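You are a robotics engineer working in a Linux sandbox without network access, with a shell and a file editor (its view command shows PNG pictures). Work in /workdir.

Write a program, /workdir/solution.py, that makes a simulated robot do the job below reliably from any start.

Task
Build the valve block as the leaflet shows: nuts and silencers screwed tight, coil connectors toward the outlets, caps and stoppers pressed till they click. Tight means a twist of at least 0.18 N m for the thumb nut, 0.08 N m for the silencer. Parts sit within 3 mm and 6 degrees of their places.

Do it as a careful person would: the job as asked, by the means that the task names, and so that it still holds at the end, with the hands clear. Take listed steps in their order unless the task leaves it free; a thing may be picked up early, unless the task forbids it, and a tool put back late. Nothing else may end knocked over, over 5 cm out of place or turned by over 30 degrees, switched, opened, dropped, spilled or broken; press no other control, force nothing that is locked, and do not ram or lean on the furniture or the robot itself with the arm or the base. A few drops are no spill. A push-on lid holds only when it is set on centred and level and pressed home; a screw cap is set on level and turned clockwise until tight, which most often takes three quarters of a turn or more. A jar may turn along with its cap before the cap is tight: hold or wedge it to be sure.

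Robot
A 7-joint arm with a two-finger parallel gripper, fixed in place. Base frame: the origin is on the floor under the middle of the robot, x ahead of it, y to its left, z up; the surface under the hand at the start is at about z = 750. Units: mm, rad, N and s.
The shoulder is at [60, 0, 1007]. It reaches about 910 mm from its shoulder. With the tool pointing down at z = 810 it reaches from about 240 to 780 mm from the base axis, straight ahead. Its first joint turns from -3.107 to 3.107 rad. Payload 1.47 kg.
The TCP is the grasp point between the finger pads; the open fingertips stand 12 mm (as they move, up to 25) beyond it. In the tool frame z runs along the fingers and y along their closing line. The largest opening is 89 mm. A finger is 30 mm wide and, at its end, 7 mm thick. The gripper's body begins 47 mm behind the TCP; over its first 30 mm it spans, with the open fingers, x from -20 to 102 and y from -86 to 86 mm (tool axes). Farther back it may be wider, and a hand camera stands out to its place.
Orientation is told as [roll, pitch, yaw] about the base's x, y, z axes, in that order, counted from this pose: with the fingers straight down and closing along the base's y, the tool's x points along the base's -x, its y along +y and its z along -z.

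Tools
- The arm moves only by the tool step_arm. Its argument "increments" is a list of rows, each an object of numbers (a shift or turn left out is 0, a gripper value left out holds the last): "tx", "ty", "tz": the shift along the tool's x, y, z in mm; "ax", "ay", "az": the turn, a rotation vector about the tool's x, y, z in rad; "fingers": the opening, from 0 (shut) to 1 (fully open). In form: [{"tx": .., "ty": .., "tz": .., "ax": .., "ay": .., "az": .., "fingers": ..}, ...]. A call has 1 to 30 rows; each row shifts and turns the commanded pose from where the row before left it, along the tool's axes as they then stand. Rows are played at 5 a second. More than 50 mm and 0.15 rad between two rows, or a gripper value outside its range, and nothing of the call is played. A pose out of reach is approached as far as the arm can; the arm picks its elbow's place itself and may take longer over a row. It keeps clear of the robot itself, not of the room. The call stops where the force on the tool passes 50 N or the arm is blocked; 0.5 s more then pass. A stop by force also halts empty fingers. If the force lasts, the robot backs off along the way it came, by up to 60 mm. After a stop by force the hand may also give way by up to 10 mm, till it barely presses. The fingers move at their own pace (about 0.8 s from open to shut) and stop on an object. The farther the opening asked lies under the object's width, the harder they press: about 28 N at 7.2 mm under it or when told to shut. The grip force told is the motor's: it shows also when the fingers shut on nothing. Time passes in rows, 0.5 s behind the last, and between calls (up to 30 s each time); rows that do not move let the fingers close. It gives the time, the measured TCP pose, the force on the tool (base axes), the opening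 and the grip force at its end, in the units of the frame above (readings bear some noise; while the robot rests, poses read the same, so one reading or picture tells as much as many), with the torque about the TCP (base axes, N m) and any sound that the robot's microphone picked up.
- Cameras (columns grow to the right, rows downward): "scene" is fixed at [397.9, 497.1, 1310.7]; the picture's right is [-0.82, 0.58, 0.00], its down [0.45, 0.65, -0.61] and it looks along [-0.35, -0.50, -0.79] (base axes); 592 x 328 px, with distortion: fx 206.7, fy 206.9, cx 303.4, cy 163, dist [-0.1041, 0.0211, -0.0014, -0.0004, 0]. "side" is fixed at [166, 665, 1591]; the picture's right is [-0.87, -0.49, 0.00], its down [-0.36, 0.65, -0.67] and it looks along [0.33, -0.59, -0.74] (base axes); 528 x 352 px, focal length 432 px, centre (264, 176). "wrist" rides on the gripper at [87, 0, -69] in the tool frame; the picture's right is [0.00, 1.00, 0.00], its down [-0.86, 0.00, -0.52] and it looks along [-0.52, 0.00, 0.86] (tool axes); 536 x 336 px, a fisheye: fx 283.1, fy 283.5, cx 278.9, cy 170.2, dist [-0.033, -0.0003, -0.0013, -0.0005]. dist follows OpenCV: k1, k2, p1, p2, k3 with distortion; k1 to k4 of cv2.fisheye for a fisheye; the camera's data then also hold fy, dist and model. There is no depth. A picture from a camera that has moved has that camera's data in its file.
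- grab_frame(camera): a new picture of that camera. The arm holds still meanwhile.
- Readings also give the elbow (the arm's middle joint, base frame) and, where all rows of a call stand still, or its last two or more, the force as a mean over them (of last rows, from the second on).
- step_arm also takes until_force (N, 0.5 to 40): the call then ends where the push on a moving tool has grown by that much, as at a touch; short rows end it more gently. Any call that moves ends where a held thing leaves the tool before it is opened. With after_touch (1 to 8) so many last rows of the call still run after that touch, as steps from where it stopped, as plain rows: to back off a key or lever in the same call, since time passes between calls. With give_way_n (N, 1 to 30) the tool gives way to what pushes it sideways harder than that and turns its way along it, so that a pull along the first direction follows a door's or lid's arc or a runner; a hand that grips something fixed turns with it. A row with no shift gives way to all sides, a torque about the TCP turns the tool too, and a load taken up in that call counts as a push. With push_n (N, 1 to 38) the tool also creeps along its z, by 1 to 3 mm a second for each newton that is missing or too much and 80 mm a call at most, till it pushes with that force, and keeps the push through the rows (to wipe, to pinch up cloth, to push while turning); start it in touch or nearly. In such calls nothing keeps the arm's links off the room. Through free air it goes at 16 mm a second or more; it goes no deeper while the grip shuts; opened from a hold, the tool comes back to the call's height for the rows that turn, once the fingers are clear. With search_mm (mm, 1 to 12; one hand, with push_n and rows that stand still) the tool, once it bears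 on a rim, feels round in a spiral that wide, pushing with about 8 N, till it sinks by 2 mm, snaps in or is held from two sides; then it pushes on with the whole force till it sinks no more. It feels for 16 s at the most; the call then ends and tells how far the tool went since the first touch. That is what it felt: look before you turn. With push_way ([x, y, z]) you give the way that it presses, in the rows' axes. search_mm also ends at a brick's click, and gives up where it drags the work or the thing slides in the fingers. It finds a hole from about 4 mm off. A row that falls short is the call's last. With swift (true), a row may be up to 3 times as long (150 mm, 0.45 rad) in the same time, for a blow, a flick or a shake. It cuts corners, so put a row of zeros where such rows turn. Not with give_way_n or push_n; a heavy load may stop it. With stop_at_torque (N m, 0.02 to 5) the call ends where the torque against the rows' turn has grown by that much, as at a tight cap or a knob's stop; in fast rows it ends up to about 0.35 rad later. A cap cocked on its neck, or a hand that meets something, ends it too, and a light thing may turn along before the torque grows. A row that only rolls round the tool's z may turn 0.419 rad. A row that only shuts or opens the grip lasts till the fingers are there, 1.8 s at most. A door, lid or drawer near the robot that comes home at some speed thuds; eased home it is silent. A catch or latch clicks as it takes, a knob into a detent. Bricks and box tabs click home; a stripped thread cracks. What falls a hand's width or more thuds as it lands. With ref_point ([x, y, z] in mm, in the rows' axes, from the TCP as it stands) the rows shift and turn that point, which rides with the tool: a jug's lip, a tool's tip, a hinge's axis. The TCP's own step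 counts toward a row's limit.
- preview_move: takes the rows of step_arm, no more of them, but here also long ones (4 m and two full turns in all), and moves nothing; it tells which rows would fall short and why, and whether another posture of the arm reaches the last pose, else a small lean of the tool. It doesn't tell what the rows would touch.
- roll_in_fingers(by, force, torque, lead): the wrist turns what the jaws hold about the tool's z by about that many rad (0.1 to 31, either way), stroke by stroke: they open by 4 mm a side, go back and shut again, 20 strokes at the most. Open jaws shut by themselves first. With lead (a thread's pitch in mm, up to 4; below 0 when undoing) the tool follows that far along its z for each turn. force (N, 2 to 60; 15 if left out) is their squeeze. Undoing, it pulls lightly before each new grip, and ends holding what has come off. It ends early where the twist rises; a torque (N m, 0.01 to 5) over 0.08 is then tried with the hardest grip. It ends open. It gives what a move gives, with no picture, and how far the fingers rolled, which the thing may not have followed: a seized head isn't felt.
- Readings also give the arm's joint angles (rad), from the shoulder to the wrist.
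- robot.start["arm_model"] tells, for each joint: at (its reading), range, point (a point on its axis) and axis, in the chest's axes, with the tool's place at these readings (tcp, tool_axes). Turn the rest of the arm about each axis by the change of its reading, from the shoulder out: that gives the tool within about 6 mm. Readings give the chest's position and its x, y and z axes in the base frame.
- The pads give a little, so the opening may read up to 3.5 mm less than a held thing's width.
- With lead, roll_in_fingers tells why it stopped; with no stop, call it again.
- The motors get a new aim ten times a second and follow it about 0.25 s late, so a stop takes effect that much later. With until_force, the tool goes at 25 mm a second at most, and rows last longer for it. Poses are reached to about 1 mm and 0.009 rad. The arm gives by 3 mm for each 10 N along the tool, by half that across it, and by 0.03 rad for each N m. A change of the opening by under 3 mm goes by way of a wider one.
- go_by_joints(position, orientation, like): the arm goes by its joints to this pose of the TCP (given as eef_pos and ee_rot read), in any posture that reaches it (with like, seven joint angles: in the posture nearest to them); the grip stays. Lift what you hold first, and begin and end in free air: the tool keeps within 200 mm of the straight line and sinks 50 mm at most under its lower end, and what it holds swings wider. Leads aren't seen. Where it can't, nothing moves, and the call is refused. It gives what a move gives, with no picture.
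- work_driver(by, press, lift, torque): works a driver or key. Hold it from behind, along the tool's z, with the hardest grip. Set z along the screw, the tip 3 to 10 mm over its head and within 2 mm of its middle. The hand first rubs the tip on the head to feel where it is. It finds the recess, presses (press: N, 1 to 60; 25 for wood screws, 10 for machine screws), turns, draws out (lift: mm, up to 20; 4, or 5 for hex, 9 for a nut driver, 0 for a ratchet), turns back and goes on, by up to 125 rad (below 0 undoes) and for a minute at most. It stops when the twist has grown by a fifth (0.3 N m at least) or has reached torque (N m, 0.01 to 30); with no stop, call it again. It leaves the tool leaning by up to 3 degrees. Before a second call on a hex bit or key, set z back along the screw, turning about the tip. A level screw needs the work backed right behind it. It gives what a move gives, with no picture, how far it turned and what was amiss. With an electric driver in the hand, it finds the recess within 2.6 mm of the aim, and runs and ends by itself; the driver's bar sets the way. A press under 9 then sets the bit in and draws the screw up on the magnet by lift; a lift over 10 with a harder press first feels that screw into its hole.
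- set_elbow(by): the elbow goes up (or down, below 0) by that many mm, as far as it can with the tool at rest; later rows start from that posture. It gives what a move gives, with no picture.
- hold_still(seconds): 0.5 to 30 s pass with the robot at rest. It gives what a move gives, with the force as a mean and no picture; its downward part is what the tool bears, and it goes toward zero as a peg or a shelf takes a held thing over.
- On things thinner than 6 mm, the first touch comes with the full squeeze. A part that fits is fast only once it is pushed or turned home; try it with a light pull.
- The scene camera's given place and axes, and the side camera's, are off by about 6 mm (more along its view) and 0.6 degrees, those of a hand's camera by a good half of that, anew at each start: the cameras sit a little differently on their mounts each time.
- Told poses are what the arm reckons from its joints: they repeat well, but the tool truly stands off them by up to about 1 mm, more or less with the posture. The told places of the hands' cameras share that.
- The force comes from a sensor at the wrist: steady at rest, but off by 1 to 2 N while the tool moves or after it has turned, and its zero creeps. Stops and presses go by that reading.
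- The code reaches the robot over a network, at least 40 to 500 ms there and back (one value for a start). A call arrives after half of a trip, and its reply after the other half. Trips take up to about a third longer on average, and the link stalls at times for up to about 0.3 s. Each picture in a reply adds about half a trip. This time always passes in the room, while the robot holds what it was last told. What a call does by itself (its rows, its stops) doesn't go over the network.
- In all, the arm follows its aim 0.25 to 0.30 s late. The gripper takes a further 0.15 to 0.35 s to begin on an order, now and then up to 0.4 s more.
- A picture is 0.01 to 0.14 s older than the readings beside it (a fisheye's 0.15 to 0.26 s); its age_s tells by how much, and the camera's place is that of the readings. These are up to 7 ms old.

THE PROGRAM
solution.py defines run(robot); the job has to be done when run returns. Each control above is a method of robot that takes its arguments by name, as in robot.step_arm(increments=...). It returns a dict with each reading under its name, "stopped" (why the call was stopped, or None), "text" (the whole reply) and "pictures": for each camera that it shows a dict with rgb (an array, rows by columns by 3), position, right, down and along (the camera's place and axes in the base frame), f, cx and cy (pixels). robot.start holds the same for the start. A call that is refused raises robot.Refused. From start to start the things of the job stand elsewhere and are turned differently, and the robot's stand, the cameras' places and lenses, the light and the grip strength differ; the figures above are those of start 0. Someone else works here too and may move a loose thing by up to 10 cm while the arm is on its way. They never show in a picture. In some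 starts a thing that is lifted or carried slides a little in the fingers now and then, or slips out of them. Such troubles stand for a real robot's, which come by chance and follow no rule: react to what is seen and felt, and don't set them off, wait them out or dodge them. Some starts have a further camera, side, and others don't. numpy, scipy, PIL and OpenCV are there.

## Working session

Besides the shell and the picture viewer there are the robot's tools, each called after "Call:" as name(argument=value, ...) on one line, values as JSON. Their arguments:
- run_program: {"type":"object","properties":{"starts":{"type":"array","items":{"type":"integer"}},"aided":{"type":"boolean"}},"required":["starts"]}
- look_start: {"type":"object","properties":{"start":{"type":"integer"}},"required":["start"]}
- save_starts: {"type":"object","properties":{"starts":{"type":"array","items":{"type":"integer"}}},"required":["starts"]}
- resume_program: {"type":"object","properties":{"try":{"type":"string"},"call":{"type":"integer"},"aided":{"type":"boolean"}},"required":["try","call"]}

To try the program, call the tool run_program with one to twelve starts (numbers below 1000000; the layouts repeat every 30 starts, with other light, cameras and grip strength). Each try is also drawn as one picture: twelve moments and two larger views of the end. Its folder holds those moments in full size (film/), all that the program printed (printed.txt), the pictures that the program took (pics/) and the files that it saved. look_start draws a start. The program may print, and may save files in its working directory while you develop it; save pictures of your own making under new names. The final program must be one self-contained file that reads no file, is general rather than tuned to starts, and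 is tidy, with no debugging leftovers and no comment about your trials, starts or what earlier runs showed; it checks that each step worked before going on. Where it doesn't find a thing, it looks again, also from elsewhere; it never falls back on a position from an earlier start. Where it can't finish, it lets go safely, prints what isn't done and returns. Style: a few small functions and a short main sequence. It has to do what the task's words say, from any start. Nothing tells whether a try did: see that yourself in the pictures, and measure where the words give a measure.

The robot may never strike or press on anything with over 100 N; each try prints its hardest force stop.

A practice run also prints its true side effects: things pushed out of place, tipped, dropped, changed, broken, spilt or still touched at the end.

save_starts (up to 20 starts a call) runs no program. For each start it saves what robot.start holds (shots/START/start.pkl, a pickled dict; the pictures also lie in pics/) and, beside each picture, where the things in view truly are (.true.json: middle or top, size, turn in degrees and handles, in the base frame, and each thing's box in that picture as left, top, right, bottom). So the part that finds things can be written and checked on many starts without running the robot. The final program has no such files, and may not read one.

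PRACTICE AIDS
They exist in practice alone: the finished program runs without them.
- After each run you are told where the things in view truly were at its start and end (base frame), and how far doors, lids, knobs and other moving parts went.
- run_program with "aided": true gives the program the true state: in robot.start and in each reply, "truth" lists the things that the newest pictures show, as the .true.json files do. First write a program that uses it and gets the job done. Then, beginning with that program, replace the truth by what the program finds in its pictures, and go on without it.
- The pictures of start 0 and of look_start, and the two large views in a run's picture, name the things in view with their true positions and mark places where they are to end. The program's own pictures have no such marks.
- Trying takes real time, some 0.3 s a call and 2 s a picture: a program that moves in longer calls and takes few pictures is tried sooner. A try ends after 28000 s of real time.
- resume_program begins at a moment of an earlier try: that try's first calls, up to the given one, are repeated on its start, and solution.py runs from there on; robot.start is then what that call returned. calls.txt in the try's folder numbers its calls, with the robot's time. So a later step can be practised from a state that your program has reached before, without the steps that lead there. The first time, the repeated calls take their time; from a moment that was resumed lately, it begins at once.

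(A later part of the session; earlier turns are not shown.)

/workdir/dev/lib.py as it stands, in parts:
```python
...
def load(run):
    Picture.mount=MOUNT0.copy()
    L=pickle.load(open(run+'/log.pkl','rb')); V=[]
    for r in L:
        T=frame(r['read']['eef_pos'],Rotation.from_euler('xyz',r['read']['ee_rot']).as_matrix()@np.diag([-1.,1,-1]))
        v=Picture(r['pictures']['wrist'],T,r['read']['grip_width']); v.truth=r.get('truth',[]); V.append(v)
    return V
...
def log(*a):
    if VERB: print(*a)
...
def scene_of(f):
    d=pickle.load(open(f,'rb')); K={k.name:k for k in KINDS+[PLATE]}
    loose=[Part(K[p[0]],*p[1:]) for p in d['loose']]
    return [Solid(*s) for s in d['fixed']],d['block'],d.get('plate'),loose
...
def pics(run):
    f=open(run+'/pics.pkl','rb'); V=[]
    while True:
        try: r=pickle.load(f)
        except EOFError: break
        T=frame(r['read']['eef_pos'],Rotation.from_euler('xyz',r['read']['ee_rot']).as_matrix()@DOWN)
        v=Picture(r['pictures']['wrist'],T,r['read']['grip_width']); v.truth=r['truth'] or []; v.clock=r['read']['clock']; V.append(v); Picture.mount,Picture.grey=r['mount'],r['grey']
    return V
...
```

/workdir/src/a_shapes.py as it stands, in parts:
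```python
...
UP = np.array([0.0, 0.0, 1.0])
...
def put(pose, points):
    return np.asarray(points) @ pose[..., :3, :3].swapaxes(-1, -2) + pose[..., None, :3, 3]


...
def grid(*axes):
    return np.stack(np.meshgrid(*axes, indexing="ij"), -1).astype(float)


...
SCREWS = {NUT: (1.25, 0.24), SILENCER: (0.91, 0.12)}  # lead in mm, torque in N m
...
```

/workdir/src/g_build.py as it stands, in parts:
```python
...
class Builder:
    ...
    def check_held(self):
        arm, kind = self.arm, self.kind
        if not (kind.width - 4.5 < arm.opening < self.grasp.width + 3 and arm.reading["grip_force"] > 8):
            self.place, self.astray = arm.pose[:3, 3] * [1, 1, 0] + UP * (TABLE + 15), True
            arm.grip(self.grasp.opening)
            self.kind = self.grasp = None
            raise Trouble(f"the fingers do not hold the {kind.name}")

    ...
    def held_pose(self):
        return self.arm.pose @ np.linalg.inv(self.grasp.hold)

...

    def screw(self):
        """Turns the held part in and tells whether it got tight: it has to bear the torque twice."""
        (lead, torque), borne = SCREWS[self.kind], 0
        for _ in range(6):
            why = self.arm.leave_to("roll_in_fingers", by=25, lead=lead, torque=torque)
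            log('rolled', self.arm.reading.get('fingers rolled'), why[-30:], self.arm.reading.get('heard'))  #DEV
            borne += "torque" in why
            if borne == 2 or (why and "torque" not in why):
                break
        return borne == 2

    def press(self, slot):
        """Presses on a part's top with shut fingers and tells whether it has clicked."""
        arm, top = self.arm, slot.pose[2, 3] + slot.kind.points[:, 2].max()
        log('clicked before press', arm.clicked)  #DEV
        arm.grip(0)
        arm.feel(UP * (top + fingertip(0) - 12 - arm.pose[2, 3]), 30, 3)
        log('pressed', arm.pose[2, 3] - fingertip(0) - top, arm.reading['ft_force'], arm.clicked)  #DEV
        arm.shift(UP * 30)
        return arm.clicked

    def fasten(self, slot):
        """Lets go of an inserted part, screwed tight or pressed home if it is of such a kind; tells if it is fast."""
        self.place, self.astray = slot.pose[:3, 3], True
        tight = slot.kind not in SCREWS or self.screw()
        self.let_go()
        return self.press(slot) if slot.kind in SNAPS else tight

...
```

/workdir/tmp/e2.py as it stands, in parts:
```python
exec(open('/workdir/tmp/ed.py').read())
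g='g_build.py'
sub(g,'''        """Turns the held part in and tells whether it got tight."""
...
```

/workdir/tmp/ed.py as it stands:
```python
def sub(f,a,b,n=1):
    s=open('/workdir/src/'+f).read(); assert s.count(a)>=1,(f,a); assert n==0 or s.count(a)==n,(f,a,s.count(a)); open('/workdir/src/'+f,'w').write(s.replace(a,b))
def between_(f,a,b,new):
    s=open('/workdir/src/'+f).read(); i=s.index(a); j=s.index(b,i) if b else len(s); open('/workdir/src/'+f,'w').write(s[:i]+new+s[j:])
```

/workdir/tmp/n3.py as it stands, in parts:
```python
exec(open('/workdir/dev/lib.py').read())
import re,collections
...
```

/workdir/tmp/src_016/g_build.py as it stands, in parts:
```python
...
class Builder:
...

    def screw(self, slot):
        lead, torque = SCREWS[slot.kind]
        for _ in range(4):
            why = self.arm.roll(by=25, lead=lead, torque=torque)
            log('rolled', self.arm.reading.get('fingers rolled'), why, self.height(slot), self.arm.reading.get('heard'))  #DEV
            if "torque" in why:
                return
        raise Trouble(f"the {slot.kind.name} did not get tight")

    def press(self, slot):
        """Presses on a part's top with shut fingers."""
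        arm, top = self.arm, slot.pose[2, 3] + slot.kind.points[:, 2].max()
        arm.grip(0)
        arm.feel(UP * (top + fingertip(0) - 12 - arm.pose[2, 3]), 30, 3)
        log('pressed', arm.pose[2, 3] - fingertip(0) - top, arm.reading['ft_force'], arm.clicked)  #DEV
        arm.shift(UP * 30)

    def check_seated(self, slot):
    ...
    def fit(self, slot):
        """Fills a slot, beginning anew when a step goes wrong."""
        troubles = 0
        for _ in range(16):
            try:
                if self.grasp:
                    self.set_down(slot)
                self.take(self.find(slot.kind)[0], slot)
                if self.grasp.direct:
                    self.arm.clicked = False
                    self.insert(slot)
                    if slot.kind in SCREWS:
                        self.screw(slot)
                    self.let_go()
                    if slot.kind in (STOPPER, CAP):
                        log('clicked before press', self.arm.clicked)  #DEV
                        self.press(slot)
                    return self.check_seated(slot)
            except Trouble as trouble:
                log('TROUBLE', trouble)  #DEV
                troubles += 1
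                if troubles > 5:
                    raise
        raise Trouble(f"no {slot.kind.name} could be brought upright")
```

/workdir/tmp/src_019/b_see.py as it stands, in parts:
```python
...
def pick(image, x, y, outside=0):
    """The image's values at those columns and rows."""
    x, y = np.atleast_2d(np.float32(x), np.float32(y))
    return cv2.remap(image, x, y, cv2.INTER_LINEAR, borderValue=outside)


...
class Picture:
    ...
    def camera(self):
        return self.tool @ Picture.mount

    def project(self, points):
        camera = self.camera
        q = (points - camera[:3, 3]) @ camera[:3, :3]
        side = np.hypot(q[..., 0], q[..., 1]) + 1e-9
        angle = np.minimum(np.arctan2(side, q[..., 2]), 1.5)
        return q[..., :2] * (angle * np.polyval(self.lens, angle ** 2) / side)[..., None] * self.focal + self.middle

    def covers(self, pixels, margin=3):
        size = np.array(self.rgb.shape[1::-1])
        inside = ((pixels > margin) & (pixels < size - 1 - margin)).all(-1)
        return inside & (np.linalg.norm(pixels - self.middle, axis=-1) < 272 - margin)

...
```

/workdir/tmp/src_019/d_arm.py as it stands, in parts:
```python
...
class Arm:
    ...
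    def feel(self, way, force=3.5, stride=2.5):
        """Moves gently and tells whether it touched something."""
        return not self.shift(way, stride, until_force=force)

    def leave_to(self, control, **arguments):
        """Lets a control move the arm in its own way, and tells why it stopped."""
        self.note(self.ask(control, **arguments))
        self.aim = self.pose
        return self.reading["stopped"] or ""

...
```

Call:
run_program(starts=[136,165,169,172,173,174,178,179,166,183], aided=true)

```text
start 136: the program ran to its end; ended at 1752 s after 877 calls; force stops 1, the hardest at 50 N; side effects: none; picture: runs/023_start136/film.png
truly, at the start (base frame, mm): valve cartridge middle [719.0, 271.0, 784.0], turned 69.0 degrees; solenoid coil middle [438.0, -191.0, 765.0], turned 6.0 degrees; valve cartridge middle [765.0, 334.0, 784.0], turned 56.0 degrees; solenoid coil middle [535.0, -77.0, 781.0], turned 167.0 degrees; valve cartridge middle [698.0, 529.0, 784.0], turned -84.0 degrees; solenoid coil middle [475.0, -111.0, 781.0], turned 73.0 degrees; valve cartridge middle [366.0, 172.0, 784.0], turned -155.0 degrees; solenoid coil middle [725.0, -139.0, 765.0], turned 130.0 degrees; retaining plate middle [662.0, 130.0, 769.0], turned -91.0 degrees; coil cap middle [609.0, -39.0, 757.0], turned -180.0 degrees; coil cap middle [623.0, -307.0, 760.0], turned -4.0 degrees; coil cap middle [580.0, -336.0, 757.0], turned 0.0 degrees; coil cap middle [484.0, -340.0, 757.0], turned -50.0 degrees; thumb nut middle [517.0, 461.0, 782.0], turned 78.0 degrees; silencer middle [730.0, 450.0, 768.0], turned 169.0 degrees; test port stopper middle [727.0, 131.0, 767.0], turned -125.0 degrees
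truly, at the end (base frame, mm): valve cartridge middle [566.0, 73.0, 798.0], turned 116.0 degrees; solenoid coil middle [560.0, 181.0, 807.0], turned -88.0 degrees; valve cartridge middle [566.0, 127.0, 798.0], turned 14.0 degrees; solenoid coil middle [560.0, 19.0, 807.0], turned -90.0 degrees; valve cartridge middle [566.0, 181.0, 798.0], turned -119.0 degrees; solenoid coil middle [560.0, 73.0, 807.0], turned -90.0 degrees; valve cartridge middle [566.0, 19.0, 798.0], turned 70.0 degrees; solenoid coil middle [560.0, 127.0, 807.0], turned -90.0 degrees; retaining plate middle [567.0, 101.0, 789.0], turned -90.0 degrees; coil cap middle [566.0, 19.0, 830.0], turned -172.0 degrees; coil cap middle [566.0, 73.0, 830.0], turned 52.0 degrees; coil cap middle [566.0, 127.0, 830.0], turned 46.0 degrees; coil cap middle [566.0, 181.0, 830.0], turned 147.0 degrees; thumb nut middle [566.0, 224.0, 800.0], turned -99.0 degrees; silencer middle [518.0, 208.0, 795.0], turned 156.0 degrees; test port stopper middle [518.0, 127.0, 785.0], turned -95.0 degrees
The valve block is built.

start 165: the program ran to its end; ended at 1826 s after 825 calls; force stops 0; side effects: none; picture: runs/023_start165/film.png
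truly, at the start (base frame, mm): valve cartridge middle [832.0, 357.0, 784.0], turned -66.0 degrees; solenoid coil middle [702.0, -247.0, 781.0], turned -41.0 degrees; valve cartridge middle [737.0, 346.0, 784.0], turned -73.0 degrees; solenoid coil middle [617.0, -204.0, 781.0], turned 86.0 degrees; valve cartridge middle [393.0, 347.0, 784.0], turned 171.0 degrees; solenoid coil middle [448.0, -185.0, 765.0], turned -70.0 degrees; valve cartridge middle [764.0, 274.0, 784.0], turned 86.0 degrees; solenoid coil middle [516.0, -235.0, 767.0], turned 90.0 degrees; retaining plate middle [674.0, -20.0, 769.0], turned -80.0 degrees; coil cap middle [420.0, 48.0, 757.0], turned 56.0 degrees; coil cap middle [570.0, -464.0, 757.0], turned -158.0 degrees; coil cap middle [619.0, -390.0, 773.0], turned 154.0 degrees; coil cap middle [661.0, -399.0, 773.0], turned -108.0 degrees; thumb nut middle [612.0, 235.0, 782.0], turned 128.0 degrees; silencer middle [709.0, 192.0, 768.0], turned -50.0 degrees; test port stopper middle [468.0, 147.0, 767.0], turned -52.0 degrees
truly, at the end (base frame, mm): valve cartridge middle [566.0, 81.0, 798.0], turned -96.0 degrees; solenoid coil middle [561.0, 81.0, 807.0], turned -90.0 degrees; valve cartridge middle [566.0, -27.0, 798.0], turned -151.0 degrees; solenoid coil middle [560.0, -81.0, 807.0], turned -92.0 degrees; valve cartridge middle [566.0, 26.0, 798.0], turned 127.0 degrees; solenoid coil middle [561.0, -27.0, 807.0], turned -90.0 degrees; valve cartridge middle [566.0, -81.0, 798.0], turned 8.0 degrees; solenoid coil middle [560.0, 27.0, 807.0], turned -90.0 degrees; retaining plate middle [567.0, -1.0, 789.0], turned -90.0 degrees; coil cap middle [566.0, -81.0, 830.0], turned -22.0 degrees; coil cap middle [566.0,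 81.0, 830.0], turned -84.0 degrees; coil cap middle [566.0, -27.0, 830.0], turned 83.0 degrees; coil cap middle [566.0, 26.0, 830.0], turned -47.0 degrees; thumb nut middle [566.0, -124.0, 800.0], turned 172.0 degrees; silencer middle [518.0, 108.0, 795.0], turned -53.0 degrees; test port stopper middle [518.0, -27.0, 785.0], turned 0.0 degrees
The valve block is built.

start 169: the program ran to its end; ended at 1558 s after 717 calls; force stops 0; side effects: none; picture: runs/023_start169/film.png
truly, at the start (base frame, mm): valve cartridge middle [650.0, 170.0, 784.0], turned -21.0 degrees; solenoid coil middle [517.0, -366.0, 781.0], turned 11.0 degrees; valve cartridge middle [572.0, 181.0, 784.0], turned 122.0 degrees; solenoid coil middle [638.0, -160.0, 765.0], turned 164.0 degrees; valve cartridge middle [425.0, 26.0, 784.0], turned 24.0 degrees; solenoid coil middle [710.0, -376.0, 765.0], turned -44.0 degrees; valve cartridge middle [456.0, -112.0, 784.0], turned -15.0 degrees; solenoid coil middle [621.0, -447.0, 765.0], turned -47.0 degrees; retaining plate middle [695.0, -3.0, 769.0], turned -82.0 degrees; coil cap middle [437.0, 92.0, 757.0], turned -53.0 degrees; coil cap middle [703.0, -176.0, 757.0], turned -33.0 degrees; coil cap middle [467.0, -233.0, 757.0], turned -122.0 degrees; coil cap middle [711.0, -220.0, 757.0], turned 56.0 degrees; thumb nut middle [513.0, 273.0, 782.0], turned -124.0 degrees; silencer middle [701.0, 387.0, 768.0], turned 159.0 degrees; test port stopper middle [819.0, 300.0, 767.0], turned 164.0 degrees
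truly, at the end (base frame, mm): valve cartridge middle [566.0, 81.0, 798.0], turned -28.0 degrees; solenoid coil middle [560.0, -27.0, 807.0], turned -90.0 degrees; valve cartridge middle [566.0, 27.0, 798.0], turned 85.0 degrees; solenoid coil middle [560.0, -81.0, 807.0], turned -90.0 degrees; valve cartridge middle [566.0, -27.0, 798.0], turned 59.0 degrees; solenoid coil middle [560.0, 81.0, 807.0], turned -90.0 degrees; valve cartridge middle [566.0, -81.0, 798.0], turned -61.0 degrees; solenoid coil middle [560.0, 27.0, 807.0], turned -90.0 degrees; retaining plate middle [566.0, -1.0, 789.0], turned -90.0 degrees; coil cap middle [566.0, -27.0, 830.0], turned -68.0 degrees; coil cap middle [566.0, -81.0, 830.0], turned 57.0 degrees; coil cap middle [566.0, 27.0, 830.0], turned -114.0 degrees; coil cap middle [566.0, 81.0, 830.0], turned 63.0 degrees; thumb nut middle [566.0, -124.0, 800.0], turned -89.0 degrees; silencer middle [518.0, 108.0, 795.0], turned 173.0 degrees; test port stopper middle [518.0, 27.0, 785.0], turned 168.0 degrees
The valve block is built.

start 172: the program ran to its end; ended at 1534 s after 686 calls; force stops 0; side effects: none; picture: runs/023_start172/film.png
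truly, at the start (base frame, mm): valve cartridge middle [679.0, 438.0, 784.0], turned 99.0 degrees; solenoid coil middle [703.0, -336.0, 765.0], turned 0.0 degrees; valve cartridge middle [618.0, 436.0, 784.0], turned -88.0 degrees; solenoid coil middle [437.0, -435.0, 765.0], turned -37.0 degrees; valve cartridge middle [400.0, 70.0, 784.0], turned 73.0 degrees; solenoid coil middle [580.0, -179.0, 767.0], turned 12.0 degrees; valve cartridge middle [724.0, 242.0, 784.0], turned -61.0 degrees; solenoid coil middle [542.0, -448.0, 765.0], turned -120.0 degrees; retaining plate middle [664.0, -18.0, 769.0], turned -90.0 degrees; coil cap middle [731.0, -31.0, 757.0], turned -7.0 degrees; coil cap middle [671.0, -284.0, 773.0], turned -137.0 degrees; coil cap middle [604.0, -138.0, 757.0], turned 96.0 degrees; coil cap middle [718.0, -409.0, 757.0], turned 113.0 degrees; thumb nut middle [536.0, 334.0, 782.0], turned -172.0 degrees; silencer middle [752.0, 298.0, 768.0], turned -27.0 degrees; test port stopper middle [719.0, 155.0, 767.0], turned -66.0 degrees
truly, at the end (base frame, mm): valve cartridge middle [566.0, 81.0, 798.0], turned 18.0 degrees; solenoid coil middle [560.0, 81.0, 807.0], turned -90.0 degrees; valve cartridge middle [566.0, 27.0, 798.0], turned 160.0 degrees; solenoid coil middle [561.0, 27.0, 807.0], turned -92.0 degrees; valve cartridge middle [566.0, -81.0, 798.0], turned -54.0 degrees; solenoid coil middle [560.0, -28.0, 807.0], turned -88.0 degrees; valve cartridge middle [566.0, -27.0, 798.0], turned -166.0 degrees; solenoid coil middle [560.0, -81.0, 807.0], turned -90.0 degrees; retaining plate middle [567.0, 0.0, 789.0], turned -90.0 degrees; coil cap middle [566.0, -27.0, 830.0], turned -30.0 degrees; coil cap middle [566.0, 27.0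, 830.0], turned -84.0 degrees; coil cap middle [566.0, -81.0, 830.0], turned 104.0 degrees; coil cap middle [566.0, 81.0, 830.0], turned 146.0 degrees; thumb nut middle [566.0, 124.0, 800.0], turned 17.0 degrees; silencer middle [518.0, 108.0, 795.0], turned -97.0 degrees; test port stopper middle [518.0, -27.0, 785.0], turned -21.0 degrees
The valve block is built.

start 173: the program ran to its end; ended at 1490 s after 743 calls; force stops 0; side effects: none; picture: runs/023_start173/film.png
truly, at the start (base frame, mm): valve cartridge middle [735.0, 299.0, 784.0], turned 103.0 degrees; solenoid coil middle [463.0, -55.0, 765.0], turned -125.0 degrees; valve cartridge middle [405.0, -59.0, 784.0], turned -140.0 degrees; solenoid coil middle [539.0, -422.0, 781.0], turned -46.0 degrees; valve cartridge middle [763.0, 112.0, 784.0], turned -128.0 degrees; solenoid coil middle [595.0, -486.0, 781.0], turned 85.0 degrees; valve cartridge middle [604.0, 28.0, 784.0], turned 6.0 degrees; solenoid coil middle [432.0, -367.0, 765.0], turned 156.0 degrees; retaining plate middle [666.0, -12.0, 769.0], turned -93.0 degrees; coil cap middle [759.0, -289.0, 757.0], turned -96.0 degrees; coil cap middle [725.0, -504.0, 757.0], turned 151.0 degrees; coil cap middle [525.0, -289.0, 773.0], turned 38.0 degrees; coil cap middle [529.0, -505.0, 760.0], turned -2.0 degrees; thumb nut middle [639.0, 212.0, 782.0], turned -169.0 degrees; silencer middle [437.0, 269.0, 768.0], turned -19.0 degrees; test port stopper middle [449.0, 397.0, 767.0], turned 17.0 degrees
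truly, at the end (base frame, mm): valve cartridge middle [566.0, 31.0, 798.0], turned 2.0 degrees; solenoid coil middle [560.0, -77.0, 807.0], turned -90.0 degrees; valve cartridge middle [566.0, -77.0, 798.0], turned -101.0 degrees; solenoid coil middle [561.0, -23.0, 807.0], turned -90.0 degrees; valve cartridge middle [566.0, -23.0, 798.0], turned 164.0 degrees; solenoid coil middle [560.0, 31.0, 807.0], turned -90.0 degrees; valve cartridge middle [566.0, -131.0, 798.0], turned -69.0 degrees; solenoid coil middle [560.0, -131.0, 807.0], turned -89.0 degrees; retaining plate middle [566.0, -50.0, 789.0], turned -90.0 degrees; coil cap middle [566.0, -77.0, 830.0], turned -62.0 degrees; coil cap middle [566.0, 31.0, 830.0], turned -75.0 degrees; coil cap middle [566.0, -131.0, 830.0], turned -45.0 degrees; coil cap middle [566.0, -23.0, 830.0], turned -61.0 degrees; thumb nut middle [566.0, 74.0, 800.0], turned 6.0 degrees; silencer middle [518.0, -158.0, 795.0], turned 20.0 degrees; test port stopper middle [518.0, -23.0, 785.0], turned -28.0 degrees
The valve block is built.

start 174: the program ran to its end; ended at 1953 s after 981 calls; force stops 0; side effects: none; picture: runs/023_start174/film.png
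truly, at the start (base frame, mm): valve cartridge middle [783.0, 265.0, 784.0], turned -169.0 degrees; solenoid coil middle [634.0, -161.0, 765.0], turned 66.0 degrees; valve cartridge middle [442.0, 162.0, 784.0], turned 141.0 degrees; solenoid coil middle [587.0, -272.0, 781.0], turned -32.0 degrees; valve cartridge middle [427.0, 46.0, 784.0], turned 76.0 degrees; solenoid coil middle [513.0, -228.0, 781.0], turned -170.0 degrees; valve cartridge middle [428.0, 308.0, 784.0], turned -174.0 degrees; solenoid coil middle [645.0, -432.0, 765.0], turned 0.0 degrees; retaining plate middle [667.0, 6.0, 769.0], turned -92.0 degrees; coil cap middle [505.0, -445.0, 757.0], turned 4.0 degrees; coil cap middle [467.0, -340.0, 757.0], turned 132.0 degrees; coil cap middle [443.0, -128.0, 757.0], turned 114.0 degrees; coil cap middle [471.0, -292.0, 757.0], turned -79.0 degrees; thumb nut middle [506.0, 339.0, 782.0], turned 50.0 degrees; silencer middle [436.0, 353.0, 768.0], turned 55.0 degrees; test port stopper middle [721.0, 214.0, 767.0], turned 114.0 degrees
truly, at the end (base frame, mm): valve cartridge middle [566.0, 81.0, 798.0], turned -157.0 degrees; solenoid coil middle [560.0, -27.0, 807.0], turned -90.0 degrees; valve cartridge middle [566.0, -27.0, 798.0], turned 149.0 degrees; solenoid coil middle [560.0, -81.0, 807.0], turned -90.0 degrees; valve cartridge middle [566.0, -81.0, 798.0], turned -40.0 degrees; solenoid coil middle [561.0, 81.0, 807.0], turned -93.0 degrees; valve cartridge middle [567.0, 27.0, 798.0], turned 147.0 degrees; solenoid coil middle [560.0, 27.0, 807.0], turned -90.0 degrees; retaining plate middle [567.0, 0.0, 789.0], turned -90.0 degrees; coil cap middle [566.0, 81.0, 830.0], turned 27.0 degrees; coil cap middle [567.0, 27.0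, 830.0], turned 140.0 degrees; coil cap middle [566.0, -81.0, 830.0], turned 121.0 degrees; coil cap middle [566.0, -27.0, 830.0], turned 27.0 degrees; thumb nut middle [566.0, 124.0, 800.0], turned -97.0 degrees; silencer middle [518.0, -108.0, 795.0], turned 50.0 degrees; test port stopper middle [518.0, 27.0, 785.0], turned 69.0 degrees
The valve block is built.

start 178: the program ran to its end; ended at 1657 s after 767 calls; force stops 0; side effects: none; picture: runs/023_start178/film.png
truly, at the start (base frame, mm): valve cartridge middle [810.0, 194.0, 784.0], turned -161.0 degrees; solenoid coil middle [550.0, -433.0, 765.0], turned 69.0 degrees; valve cartridge middle [490.0, 170.0, 784.0], turned 155.0 degrees; solenoid coil middle [512.0, -355.0, 765.0], turned -39.0 degrees; valve cartridge middle [490.0, 284.0, 784.0], turned 136.0 degrees; solenoid coil middle [557.0, -267.0, 781.0], turned 4.0 degrees; valve cartridge middle [491.0, 35.0, 784.0], turned -107.0 degrees; solenoid coil middle [503.0, -175.0, 765.0], turned -66.0 degrees; retaining plate middle [710.0, 0.0, 769.0], turned -90.0 degrees; coil cap middle [763.0, -321.0, 757.0], turned 23.0 degrees; coil cap middle [758.0, -199.0, 757.0], turned -155.0 degrees; coil cap middle [618.0, -436.0, 757.0], turned -12.0 degrees; coil cap middle [670.0, -320.0, 773.0], turned -14.0 degrees; thumb nut middle [633.0, 319.0, 782.0], turned -132.0 degrees; silencer middle [655.0, 62.0, 768.0], turned -148.0 degrees; test port stopper middle [545.0, 432.0, 767.0], turned 155.0 degrees
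truly, at the end (base frame, mm): valve cartridge middle [616.0, 27.0, 798.0], turned -165.0 degrees; solenoid coil middle [610.0, 81.0, 807.0], turned -90.0 degrees; valve cartridge middle [616.0, -27.0, 798.0], turned -167.0 degrees; solenoid coil middle [611.0, 27.0, 807.0], turned -90.0 degrees; valve cartridge middle [616.0, 81.0, 798.0], turned 115.0 degrees; solenoid coil middle [610.0, -27.0, 807.0], turned -89.0 degrees; valve cartridge middle [616.0, -81.0, 798.0], turned 134.0 degrees; solenoid coil middle [610.0, -81.0, 807.0], turned -89.0 degrees; retaining plate middle [617.0, 0.0, 789.0], turned -90.0 degrees; coil cap middle [616.0, 27.0, 830.0], turned 42.0 degrees; coil cap middle [616.0, -81.0, 830.0], turned -124.0 degrees; coil cap middle [616.0, 81.0, 830.0], turned 143.0 degrees; coil cap middle [616.0, -27.0, 830.0], turned 39.0 degrees; thumb nut middle [616.0, -124.0, 800.0], turned -46.0 degrees; silencer middle [568.0, -108.0, 795.0], turned -108.0 degrees; test port stopper middle [568.0, 27.0, 785.0], turned 95.0 degrees
The valve block is built.

start 179: the program ran to its end; ended at 1563 s after 710 calls; force stops 0; side effects: none; picture: runs/023_start179/film.png
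truly, at the start (base frame, mm): valve cartridge middle [417.0, 392.0, 784.0], turned -10.0 degrees; solenoid coil middle [720.0, -174.0, 765.0], turned -174.0 degrees; valve cartridge middle [421.0, 497.0, 784.0], turned 139.0 degrees; solenoid coil middle [541.0, -166.0, 781.0], turned -1.0 degrees; valve cartridge middle [327.0, 452.0, 784.0], turned 83.0 degrees; solenoid coil middle [590.0, -235.0, 765.0], turned -25.0 degrees; valve cartridge middle [728.0, 497.0, 784.0], turned 150.0 degrees; solenoid coil middle [467.0, -99.0, 765.0], turned -176.0 degrees; retaining plate middle [655.0, 215.0, 769.0], turned -89.0 degrees; coil cap middle [721.0, -124.0, 757.0], turned -106.0 degrees; coil cap middle [535.0, -10.0, 773.0], turned -19.0 degrees; coil cap middle [665.0, -187.0, 773.0], turned 19.0 degrees; coil cap middle [701.0, 22.0, 757.0], turned -22.0 degrees; thumb nut middle [579.0, 517.0, 782.0], turned 42.0 degrees; silencer middle [614.0, 288.0, 768.0], turned 119.0 degrees; test port stopper middle [717.0, 276.0, 767.0], turned 92.0 degrees
truly, at the end (base frame, mm): valve cartridge middle [566.0, 119.0, 798.0], turned -153.0 degrees; solenoid coil middle [560.0, 173.0, 807.0], turned -90.0 degrees; valve cartridge middle [566.0, 173.0, 798.0], turned 109.0 degrees; solenoid coil middle [560.0, 227.0, 807.0], turned -90.0 degrees; valve cartridge middle [566.0, 281.0, 798.0], turned 83.0 degrees; solenoid coil middle [560.0, 281.0, 807.0], turned -90.0 degrees; valve cartridge middle [566.0, 227.0, 798.0], turned 139.0 degrees; solenoid coil middle [561.0, 119.0, 807.0], turned -90.0 degrees; retaining plate middle [566.0, 200.0, 789.0], turned -90.0 degrees; coil cap middle [566.0, 227.0, 830.0], turned -46.0 degrees; coil cap middle [566.0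, 119.0, 830.0], turned -102.0 degrees; coil cap middle [566.0, 281.0, 830.0], turned 64.0 degrees; coil cap middle [566.0, 173.0, 830.0], turned -29.0 degrees; thumb nut middle [566.0, 324.0, 800.0], turned -97.0 degrees; silencer middle [518.0, 92.0, 795.0], turned 163.0 degrees; test port stopper middle [518.0, 173.0, 785.0], turned 145.0 degrees
The valve block is built.

start 166: the program ran to its end; ended at 1399 s after 711 calls; force stops 0; side effects: none; picture: runs/023_start166/film.png
truly, at the start (base frame, mm): valve cartridge middle [719.0, 271.0, 784.0], turned 69.0 degrees; solenoid coil middle [438.0, -191.0, 765.0], turned 6.0 degrees; valve cartridge middle [765.0, 334.0, 784.0], turned 56.0 degrees; solenoid coil middle [535.0, -77.0, 781.0], turned 167.0 degrees; valve cartridge middle [698.0, 529.0, 784.0], turned -84.0 degrees; solenoid coil middle [475.0, -111.0, 781.0], turned 73.0 degrees; valve cartridge middle [366.0, 172.0, 784.0], turned -155.0 degrees; solenoid coil middle [725.0, -139.0, 765.0], turned 130.0 degrees; retaining plate middle [662.0, 130.0, 769.0], turned -91.0 degrees; coil cap middle [609.0, -39.0, 757.0], turned -180.0 degrees; coil cap middle [623.0, -307.0, 760.0], turned -4.0 degrees; coil cap middle [580.0, -336.0, 757.0], turned 0.0 degrees; coil cap middle [484.0, -340.0, 757.0], turned -50.0 degrees; thumb nut middle [517.0, 461.0, 782.0], turned 78.0 degrees; silencer middle [730.0, 450.0, 768.0], turned 169.0 degrees; test port stopper middle [727.0, 131.0, 767.0], turned -125.0 degrees
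truly, at the end (base frame, mm): valve cartridge middle [566.0, 73.0, 798.0], turned 1.0 degrees; solenoid coil middle [561.0, 181.0, 807.0], turned -90.0 degrees; valve cartridge middle [566.0, 127.0, 798.0], turned 44.0 degrees; solenoid coil middle [560.0, 127.0, 807.0], turned -90.0 degrees; valve cartridge middle [566.0, 181.0, 798.0], turned -87.0 degrees; solenoid coil middle [561.0, 73.0, 807.0], turned -90.0 degrees; valve cartridge middle [566.0, 19.0, 798.0], turned 70.0 degrees; solenoid coil middle [560.0, 19.0, 807.0], turned -90.0 degrees; retaining plate middle [567.0, 100.0, 789.0], turned -90.0 degrees; coil cap middle [566.0, 19.0, 830.0], turned -172.0 degrees; coil cap middle [566.0, 73.0, 830.0], turned 42.0 degrees; coil cap middle [566.0, 127.0, 830.0], turned 48.0 degrees; coil cap middle [566.0, 181.0, 830.0], turned 10.0 degrees; thumb nut middle [566.0, 224.0, 800.0], turned -88.0 degrees; silencer middle [518.0, 208.0, 795.0], turned 143.0 degrees; test port stopper middle [518.0, 127.0, 785.0], turned -95.0 degrees
The valve block is built.

start 183: the program ran to its end; ended at 1585 s after 825 calls; force stops 0; side effects: none; picture: runs/023_start183/film.png
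truly, at the start (base frame, mm): valve cartridge middle [553.0, 163.0, 774.0], turned -174.0 degrees; solenoid coil middle [498.0, -114.0, 765.0], turned 150.0 degrees; valve cartridge middle [483.0, 150.0, 784.0], turned 126.0 degrees; solenoid coil middle [765.0, -101.0, 765.0], turned 162.0 degrees; valve cartridge middle [829.0, 310.0, 784.0], turned 106.0 degrees; solenoid coil middle [624.0, -431.0, 765.0], turned 93.0 degrees; valve cartridge middle [768.0, 381.0, 784.0], turned 133.0 degrees; solenoid coil middle [643.0, -271.0, 781.0], turned 124.0 degrees; retaining plate middle [697.0, 27.0, 769.0], turned -84.0 degrees; coil cap middle [495.0, -266.0, 757.0], turned 54.0 degrees; coil cap middle [516.0, -360.0, 757.0], turned 59.0 degrees; coil cap middle [630.0, -172.0, 760.0], turned 29.0 degrees; coil cap middle [653.0, -349.0, 773.0], turned -169.0 degrees; thumb nut middle [622.0, 333.0, 782.0], turned 144.0 degrees; silencer middle [583.0, 424.0, 768.0], turned 38.0 degrees; test port stopper middle [774.0, 182.0, 767.0], turned 110.0 degrees
truly, at the end (base frame, mm): valve cartridge middle [616.0, -81.0, 798.0], turned -91.0 degrees; solenoid coil middle [610.0, -28.0, 807.0], turned -90.0 degrees; valve cartridge middle [616.0, -27.0, 798.0], turned 166.0 degrees; solenoid coil middle [611.0, -81.0, 807.0], turned -90.0 degrees; valve cartridge middle [616.0, 27.0, 798.0], turned 93.0 degrees; solenoid coil middle [611.0, 81.0, 807.0], turned -90.0 degrees; valve cartridge middle [616.0, 81.0, 798.0], turned 117.0 degrees; solenoid coil middle [611.0, 27.0, 807.0], turned -90.0 degrees; retaining plate middle [617.0, 0.0, 789.0], turned -90.0 degrees; coil cap middle [616.0, -27.0, 830.0], turned 85.0 degrees; coil cap middle [616.0, 81.0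, 830.0], turned 74.0 degrees; coil cap middle [616.0, -81.0, 830.0], turned -104.0 degrees; coil cap middle [616.0, 27.0, 830.0], turned -99.0 degrees; thumb nut middle [616.0, 124.0, 800.0], turned -16.0 degrees; silencer middle [568.0, 108.0, 795.0], turned -122.0 degrees; test port stopper middle [568.0, 27.0, 785.0], turned 31.0 degrees
The valve block is built.
```

```bash
cd /workdir; for f in runs/023_*/log.txt; do echo "$(dirname $f | cut -c15-): $(grep TROUBLE $f | sed 's/TROUBLE //; s/the fingers do not hold the/lost/' | tr '\n' ';' | cut -c1-420)"; done; grep -v picture runs/023_start136/log.txt | grep -B9 -A8 "passed its limit" | cut -c1-230
```

```text
136: [113] lost cartridge;[540] redo False True;[1246] lost blue coil;[1546] lost cap;[1593] lost cap;
165: [296] lost cartridge;[989] lost silencer;[1005] redo False False;[1564] a cap was moved;[1645] lost cap;
166: [952] lost blue coil;
169: 
172: 
173: 
174: [889] lost silencer;[906] redo False False;[1402] a blue coil was moved;[1527] lost blue coil;[1694] lost cap;[1708] redo False False;
178: [839] lost silencer;
179: 
183: [831] lost silencer;[843] redo False False;[1126] a blue coil was moved;
   . [503.5, 366.1, 828.2] [-0.002, 0.002, 2.878] F [-0.2, -0.1, -0.3] Tz 0.0 w 28.0 28.1 J [ 1.   0.5 -0.4  1.8  0.3  0.9  0.8]  
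   . [565.5, -23.7, 861.8] [0.002, 0.0, -3.139] F [-0.1, -0.2, -0.2] Tz 0.0 w 28.0 27.5 J [ 0.5  0.3 -0.6  2.   0.2  0.9 -0.2]  
[332] hold thumb nut true off [  0.95  42.74 -43.1 ] tilt 0
   . [565.7, -25.6, 828.5] [-0.002, 0.0, -3.14] F [1.8, -0.8, -2.7] Tz 0.01 w 28.0 27.8 J [ 0.5  0.4 -0.6  2.1  0.3  0.8 -0.3] stopped in row 15: the force on the tool changed b 
[335] first touch [ 0.56 -1.24  7.8 ]
   . [564.6, -26.0, 830.9] [-0.005, 0.007, -0.359] F [-0.6, -0.8, 1.7] Tz -0.01 w 41.5 0.0 J [ 0.9  0.5 -1.   2.   0.6  0.9  3.1]  {'fingers rolled': 16.057, 'strokes': 6}
[396] rolled 16.057  None
   . [564.5, -25.1, 828.0] [-0.009, -0.002, 2.435] F [-0.1, -0.1, 0.1] Tz 0.0 w 41.5 0.1 J [ 0.2  0.3 -0.2  2.1  0.1  0.8  0.6]  {'fingers rolled': 10.681, 'strokes': 6}
[469] rolled 10.681  None
   . [565.2, -25.5, 828.9] [-0.01, -0.002, 2.723] F [-0.4, 0.4, 0.6] Tz 0.0 w 0.0 21.5 J [ 0.4  0.3 -0.4  2.1  0.2  0.8  0.2] the force on the tool passed its limit at 50 N (th {'stops so far': '1, the hardest at 50 N', 'fingers r
[533] rolled 12.217 d pose is now the measured one None
   . [565.6, -25.8, 828.8] [-0.01, -0.002, 2.723] F [0.1, 0.0, 0.0] Tz 0.0 w 36.0 0.1 J [ 0.4  0.3 -0.4  2.1  0.2  0.8  0.2]  {'stops so far': '1, the hardest at 50 N'}
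   . [565.9, -25.8, 861.4] [-0.01, 0.0, 2.723] F [0.4, 0.5, -0.1] Tz 0.0 w 36.0 0.1 J [ 0.4  0.3 -0.4  2.   0.2  0.8  0.2]  {'stops so far': '1, the hardest at 50 N'}
   . [539.7, 63.1, 879.1] [-0.007, 0.398, 2.843] F [-0.3, 0.0, -0.4] Tz 0.0 w 36.0 0.0 J [ 0.6 -0.  -0.4  2.4 -0.5  0.4  0.9]  {'stops so far': '1, the hardest at 50 N'}
   . [478.7, -43.0, 879.2] [0.002, 0.399, 2.369] F [-0.6, 0.3, -0.2] Tz 0.0 w 36.0 0.1 J [ 0.4 -0.2 -0.4  2.6 -0.7  0.5  1.3]  {'stops so far': '1, the hardest at 50 N'}
[540] SITS? thumb nut [-1.   -0.96 -1.38] turn 0 q 0.495 TRUE none
[540] TROUBLE redo False True
[540] grasp thumb nut cost 14.634 w 27.4 39.4 direct True lean 0.0 stretch 432.5 wind 0.735
```

```bash
cd /workdir; grep -v picture runs/023_start136/log.txt | awk '/^\[540\] grasp/{f=1} f' | head -46 | cut -c1-175 | sed 's/ J \[[^]]*\]//; s/{.stops so far.*//' ; grep -E "gripped|grasp thumb|refit thumb" runs/023_start136/log.txt | awk -F'[][]' '$2>300 && $2<340' | cut -c1-150
```

```text
[540] grasp thumb nut cost 14.634 w 27.4 39.4 direct True lean 0.0 stretch 432.5 wind 0.735
   . [564.3, -25.5, 844.7] [0.0, 0.005, 2.36] F [-0.1, 0.2, 0.1] Tz -0.01 w 40.0 0.1  
[543] stayed 565.287 993.609 TRUE none
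   . [564.0, -25.1, 820.5] [0.0, 0.005, 2.36] F [0.2, -0.2, 0.0] Tz 0.0 w 40.0 0.0  
   . [564.0, -25.1, 820.6] [0.0, 0.005, 2.36] F [-0.1, 0.0, 0.1] Tz 0.05 w 27.2 27.9  
[546] gripped 27.2 off [0.3  0.18 0.71]
   . [564.0, -25.1, 820.6] [0.0, 0.005, 2.36] F [0.5, 0.0, -0.4] Tz -0.05 w 27.2 27.9 stopped in row 3: the force on the tool changed by
[548] pulled True [0.3  0.18 0.71]
   . [564.1, -25.2, 820.6] [0.002, -0.003, 2.355] F [0.7, -0.3, 0.0] Tz 0.14 w 27.2 28.4  
   . [564.1, -25.2, 820.6] [0.002, -0.003, 2.353] F [0.1, -0.4, 0.1] Tz -0.03 w 27.2 28.3  
   . [564.1, -25.2, 820.6] [0.002, -0.003, 2.351] F [0.2, -0.6, 0.2] Tz 0.01 w 27.2 28.3 stopped in row 2: the force on the tool changed
   . [564.1, -24.8, 820.6] [0.009, 0.004, 2.214] F [0.2, -0.1, 0.0] Tz -0.01 w 41.2 0.1 the twist at the wrist rose to the torque asked 
[563] rolled 0.017 t rose to the torque asked for None
   . [564.1, -24.8, 820.7] [0.009, 0.003, 2.173] F [-0.2, 0.0, 0.1] Tz 0.0 w 41.2 0.0 the twist at the wrist rose to the torque asked fo
[575] rolled 0.017 t rose to the torque asked for None
   . [564.1, -24.8, 820.7] [0.009, 0.003, 2.173] F [-0.2, 0.0, -0.1] Tz -0.01 w 36.5 0.0  
   . [563.9, -24.9, 851.4] [0.007, 0.003, 2.173] F [-0.2, -0.1, 0.0] Tz -0.02 w 36.5 0.0  
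   . [583.7, 65.4, 879.5] [0.002, 0.398, 2.37] F [-0.4, 0.3, -0.4] Tz -0.01 w 36.5 0.1  
   . [479.5, -0.5, 879.1] [0.002, 0.399, 1.89] F [-0.4, 0.5, -0.1] Tz 0.0 w 36.5 0.1  
[582] SITS? thumb nut [-0.51 -0.85 -1.23] turn 0 q 0.505 TRUE none
   . [468.1, 458.8, 861.0] [0.002, 0.401, -3.079] F [-0.3, 0.3, 0.0] Tz -0.03 w 36.5 0.0  
   . [520.8, 386.8, 874.8] [-0.004, -0.146, -3.079] F [0.2, -0.2, 0.1] Tz -0.02 w 36.5 0.0  
[589] refit thumb nut [517.08 458.55 782.  ] moved [ 1.14 -1.15  0.  ] st 0 q 0.602 TRUE thumb nut [517.0, 461.0, 782.0] y78.0 t0
[589] grasp thumb nut cost 14.568 w 27.4 39.4 direct True lean 0.0 stretch 573.087 wind 0.788
   . [517.2, 458.9, 827.5] [0.0, -0.001, -3.142] F [0.0, 0.2, -0.2] Tz 0.0 w 39.2 0.0  
[592] stayed 276.546 992.815 TRUE thumb nut [517.0, 461.0, 782.0] y78.0 t0
   . [516.8, 458.6, 802.3] [0.0, -0.001, -3.142] F [0.1, 0.0, 0.1] Tz 0.01 w 39.2 0.1  
   . [516.9, 458.5, 803.8] [0.0, -0.001, -3.142] F [0.1, -0.3, 0.0] Tz 0.01 w 28.0 28.4  
[595] gripped 28.0 off [-0.18 -0.05  0.53]
   . [516.6, 458.5, 828.0] [0.0, -0.001, -3.142] F [0.0, -0.2, -0.3] Tz 0.0 w 28.0 28.0  
   . [564.6, 224.3, 863.0] [0.0, 0.002, -2.749] F [0.1, -0.3, -0.2] Tz 0.0 w 28.0 28.0  
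[599] hold thumb nut true off [ 0.19  0.61 -0.2 ] tilt 1
   . [565.1, 222.6, 829.3] [-0.002, 0.002, -2.751] F [-0.1, -0.3, 0.9] Tz -0.02 w 28.0 28.0 stopped in row 17: the force on the tool cha
[604] first touch [ 0.48 -0.96  7.5 ]
   . [565.4, 221.8, 828.1] [-0.005, 0.0, 0.206] F [-0.1, -0.7, 1.4] Tz -0.01 w 41.5 0.1  
[669] rolled 19.024  None
   . [565.3, 222.1, 825.4] [0.0, 0.004, 2.162] F [0.1, 0.0, 0.1] Tz 0.0 w 41.5 0.2  
[747] rolled 14.434  None
   . [564.8, 221.8, 825.3] [0.002, -0.001, 0.379] F [-0.3, -0.5, 1.2] Tz 0.0 w 41.2 0.1 the twist at the wrist rose to the torque asked 
[763] rolled 1.082 t rose to the torque asked for None
   . [564.8, 222.6, 825.8] [-0.005, 0.001, -2.814] F [0.0, 0.1, -0.1] Tz 0.0 w 41.2 0.0 the twist at the wrist rose to the torque asked 
[783] rolled 0.017 t rose to the torque asked for None
   . [564.8, 222.6, 825.7] [-0.005, 0.001, -2.814] F [-0.1, 0.3, -0.1] Tz 0.0 w 36.5 0.0  
   . [564.7, 222.2, 856.9] [-0.005, 0.001, -2.814] F [0.0, 0.2, -0.1] Tz -0.01 w 36.5 0.0  
   . [529.3, 143.1, 879.4] [0.004, 0.4, -2.962] F [0.1, 0.3, -0.1] Tz -0.01 w 36.5 0.0  
   . [478.4, 253.7, 879.6] [-0.002, 0.399, -2.482] F [-0.2, 0.0, 0.0] Tz -0.01 w 36.5 0.0  
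[321] refit thumb nut [503.23 366.54 782.  ] moved [ 2.2  -1.79  0.  ] st 0 q 0.582 TRUE none
[321] grasp thumb nut cost 14.585 w 27.4 39.4 direct True lean -0.0 stretch 501.026 wind 0.953
[327] gripped 28.0 off [ 0.37 -0.34 -0.57]
```

```bash
cd /workdir; for s in 165 174 178 183; do grep -v picture runs/023_start$s/log.txt | grep -B9 "do not hold the silencer" | cut -c1-170 | sed 's/ J \[[^]]*\]//' ; echo; done
```

```text
[974] grasp silencer cost 8.303 w 18.0 30.0 direct True lean 0.0 stretch 601.953 wind 1.202
   . [709.6, 191.4, 825.4] [-0.003, 0.0, 2.223] F [-0.1, -0.3, 0.3] Tz -0.01 w 30.4 0.2  
[977] stayed 371.258 841.158 TRUE silencer [709.0, 192.0, 768.0] y-50.0 t0
   . [709.6, 191.3, 792.6] [-0.003, 0.0, 2.223] F [0.2, -0.1, -0.1] Tz 0.0 w 30.4 0.0  
   . [709.9, 191.1, 793.7] [-0.003, 0.0, 2.223] F [0.1, -0.1, 0.4] Tz -0.01 w 18.0 28.0  
[982] gripped 18.0 off [ 0.44 -0.13  0.27]
   . [709.2, 191.2, 824.6] [-0.002, 0.0, 2.223] F [-0.2, 0.2, -1.0] Tz 0.0 w 18.0 27.9  
   . [519.8, 106.9, 868.8] [-0.002, 0.002, -2.885] F [0.1, 0.2, -0.2] Tz 0.0 w 0.0 20.5 stopped in row 13: the held thing left the 
   . [520.1, 107.0, 869.0] [-0.002, 0.002, -2.885] F [0.3, 0.3, -0.2] Tz -0.01 w 30.0 0.1  
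[989] TROUBLE the fingers do not hold the silencer

[876] grasp silencer cost 8.25 w 18.0 30.0 direct True lean 0.0 stretch 405.541 wind -0.032
   . [410.3, 328.8, 825.7] [0.0, -0.002, -2.356] F [0.1, 0.0, -0.2] Tz 0.0 w 30.0 0.1  
[879] stayed 370.014 836.765 TRUE none
   . [410.2, 328.9, 792.9] [0.0, -0.002, -2.356] F [-0.3, 0.1, -0.2] Tz 0.0 w 30.0 0.1  
   . [410.2, 328.9, 793.1] [0.0, -0.002, -2.356] F [-0.4, 0.3, -0.2] Tz 0.0 w 17.7 27.8  
[883] gripped 17.7 off [ 0.11  0.28 -0.33]
   . [410.3, 328.2, 824.9] [0.0, -0.002, -2.356] F [-0.3, 0.0, -0.4] Tz 0.0 w 17.7 27.8  
   . [497.0, 149.7, 867.9] [-0.002, 0.0, -2.782] F [1.0, -2.5, 0.0] Tz 0.0 w 0.0 23.1 stopped in row 9: the held thing left the too
   . [495.0, 155.1, 867.8] [-0.004, 0.0, -2.77] F [-0.3, 0.2, 0.0] Tz 0.0 w 30.0 0.0  
[889] TROUBLE the fingers do not hold the silencer

[828] refit silencer [758.81 147.59 768.5 ] moved [-0.57 -0.45  0.  ] st 0 q 0.48 TRUE none
[828] grasp silencer cost 19.098 w 18.0 30.0 direct True lean -0.0 stretch 639.097 wind 0.601
   . [758.7, 147.8, 825.9] [-0.002, 0.0, 2.747] F [0.0, 0.3, -0.2] Tz 0.0 w 29.4 0.0  
[831] stayed 422.575 833.539 TRUE none
   . [758.9, 148.0, 793.4] [-0.002, 0.002, 2.747] F [0.0, -0.1, 0.3] Tz 0.0 w 29.4 0.1  
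   . [758.7, 147.9, 792.9] [-0.002, 0.0, 2.747] F [0.1, -0.3, 0.3] Tz 0.0 w 17.9 28.1  
[836] gripped 17.9 off [-0.11  0.31 -0.53]
   . [758.9, 147.1, 825.4] [-0.002, 0.0, 2.747] F [-0.3, -0.9, 0.2] Tz -0.01 w 16.6 1.2  
   . [758.9, 147.3, 825.6] [-0.002, 0.0, 2.747] F [-0.1, -0.2, 0.1] Tz -0.01 w 30.1 0.1  
[839] TROUBLE the fingers do not hold the silencer

[816] grasp silencer cost 9.331 w 18.0 30.0 direct True lean -0.0 stretch 598.133 wind 2.252
   . [582.6, 423.8, 825.2] [-0.002, 0.004, 1.572] F [0.1, 0.3, 0.3] Tz 0.0 w 29.5 0.1  
[820] stayed 383.988 830.855 TRUE silencer [583.0, 424.0, 768.0] y38.0 t0
   . [582.6, 423.5, 792.8] [-0.002, 0.004, 1.572] F [-0.1, 0.1, 0.0] Tz -0.01 w 29.5 0.0  
   . [582.6, 423.5, 792.8] [-0.002, 0.004, 1.572] F [-0.1, -0.1, 0.1] Tz 0.0 w 18.0 28.1  
[824] gripped 18.0 off [-0.23 -0.58 -0.63]
   . [582.4, 423.5, 825.3] [-0.002, 0.004, 1.572] F [-0.2, 0.0, -0.8] Tz -0.01 w 18.0 27.9  
   . [572.4, 140.8, 867.2] [0.002, 0.003, 3.072] F [0.4, -2.3, -0.1] Tz -0.01 w 0.0 22.7 stopped in row 15: the held thing left the
   . [571.6, 145.4, 867.9] [-0.002, 0.001, 3.07] F [0.0, 0.0, -0.3] Tz 0.0 w 30.0 0.1  
[831] TROUBLE the fingers do not hold the silencer
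```

```bash
cd /workdir; cat > tmp/e3.py <<'E'
exec(open('/workdir/tmp/ed.py').read())
g='g_build.py'
s=open('/workdir/src/'+g).read()
a=s.index('    def screw(self):'); b=s.index('    def press(self, slot):')
s=s[:a]+'''    def screw(self, slot):
        """Turns the held part in and tells whether it got tight: it has to bear the torque twice."""
        arm, (lead, torque), borne = self.arm, SCREWS[self.kind], 0
        height = (self.held_pose() - slot.pose)[2, 3]
        for _ in range(6):
            why = arm.leave_to("roll_in_fingers", by=25, lead=lead, torque=torque)
            log('rolled', self.arm.reading.get('fingers rolled'), why[-30:], self.arm.reading.get('heard'), (self.held_pose() - slot.pose)[2, 3])  #DEV
            borne += "torque" in why
            if borne == 2 or (why and "torque" not in why):
                break
            height = max(height - arm.reading.get("fingers rolled", 0) * lead / (2 * np.pi), 1)
            crept = (self.held_pose() - slot.pose)[2, 3] - height  # how far the fingers have worked their way up
            if crept > 1:
                arm.feel(UP * -crept)
        return borne == 2

'''+s[b:]
s=s.replace('self.screw()','self.screw(slot)')
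open('/workdir/src/'+g,'w').write(s)
E
python3 tmp/e3.py; cat > tmp/v1.py <<'E'
exec(open('/workdir/dev/lib.py').read())
rows=[]
for s in (169,179,183):
    run=f'runs/023_start{s}'; V=pics(run); fixed,block,_,loose=scene_of(run+'/s0.pkl')
    L=[x for x in fixed if abs(x.half[1]-210.5)<.1][-1].pose
    pts=put(L,grid(np.arange(150,-152,-0.6),np.arange(211,-211,-0.6),[0])[:,:,0])
    def rect(v,pts):
        p=v.project(pts); return pick((255*(v.rgb[...,::-1]/255.)**0.8).astype(np.uint8),p[...,0],p[...,1]), v.covers(p).mean()
    best=max(V[:14],key=lambda v: rect(v,pts[::10,::10])[1]-np.linalg.norm(v.camera[:3,3]-L[:3,3])/900)
    a=rect(best,pts)[0]
    top=put(block,grid(np.arange(100,-100,-0.6),np.arange(180,-180,-0.6),[25])[:,:,0])
    v=max(V[-6:],key=lambda v: rect(v,top[::10,::10])[1]); b=rect(v,top)[0]
    b=cv2.copyMakeBorder(b,0,0,0,a.shape[1]-b.shape[1],0)
    rows.append(np.vstack([a,b])); print(s,pickle.load(open(run+'/s0.pkl','rb'))['coils'])
cv2.imwrite('tmp/v1.png',np.hstack(rows))
E
python3 tmp/v1.py; ls start0/pics; ls runs/023_start169
```

```text
169 ['blue coil', 'black coil', 'blue coil', 'black coil']
179 ['blue coil', 'black coil', 'blue coil', 'black coil']
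183 ['blue coil', 'black coil', 'blue coil', 'black coil']
000_scene.json
000_scene.png
000_side.json
000_side.png
000_wrist.json
000_wrist.png
calls.txt
film
film.png
log.txt
now.pkl
pics
pics.pkl
printed.txt
s0.pkl
solution.py
```

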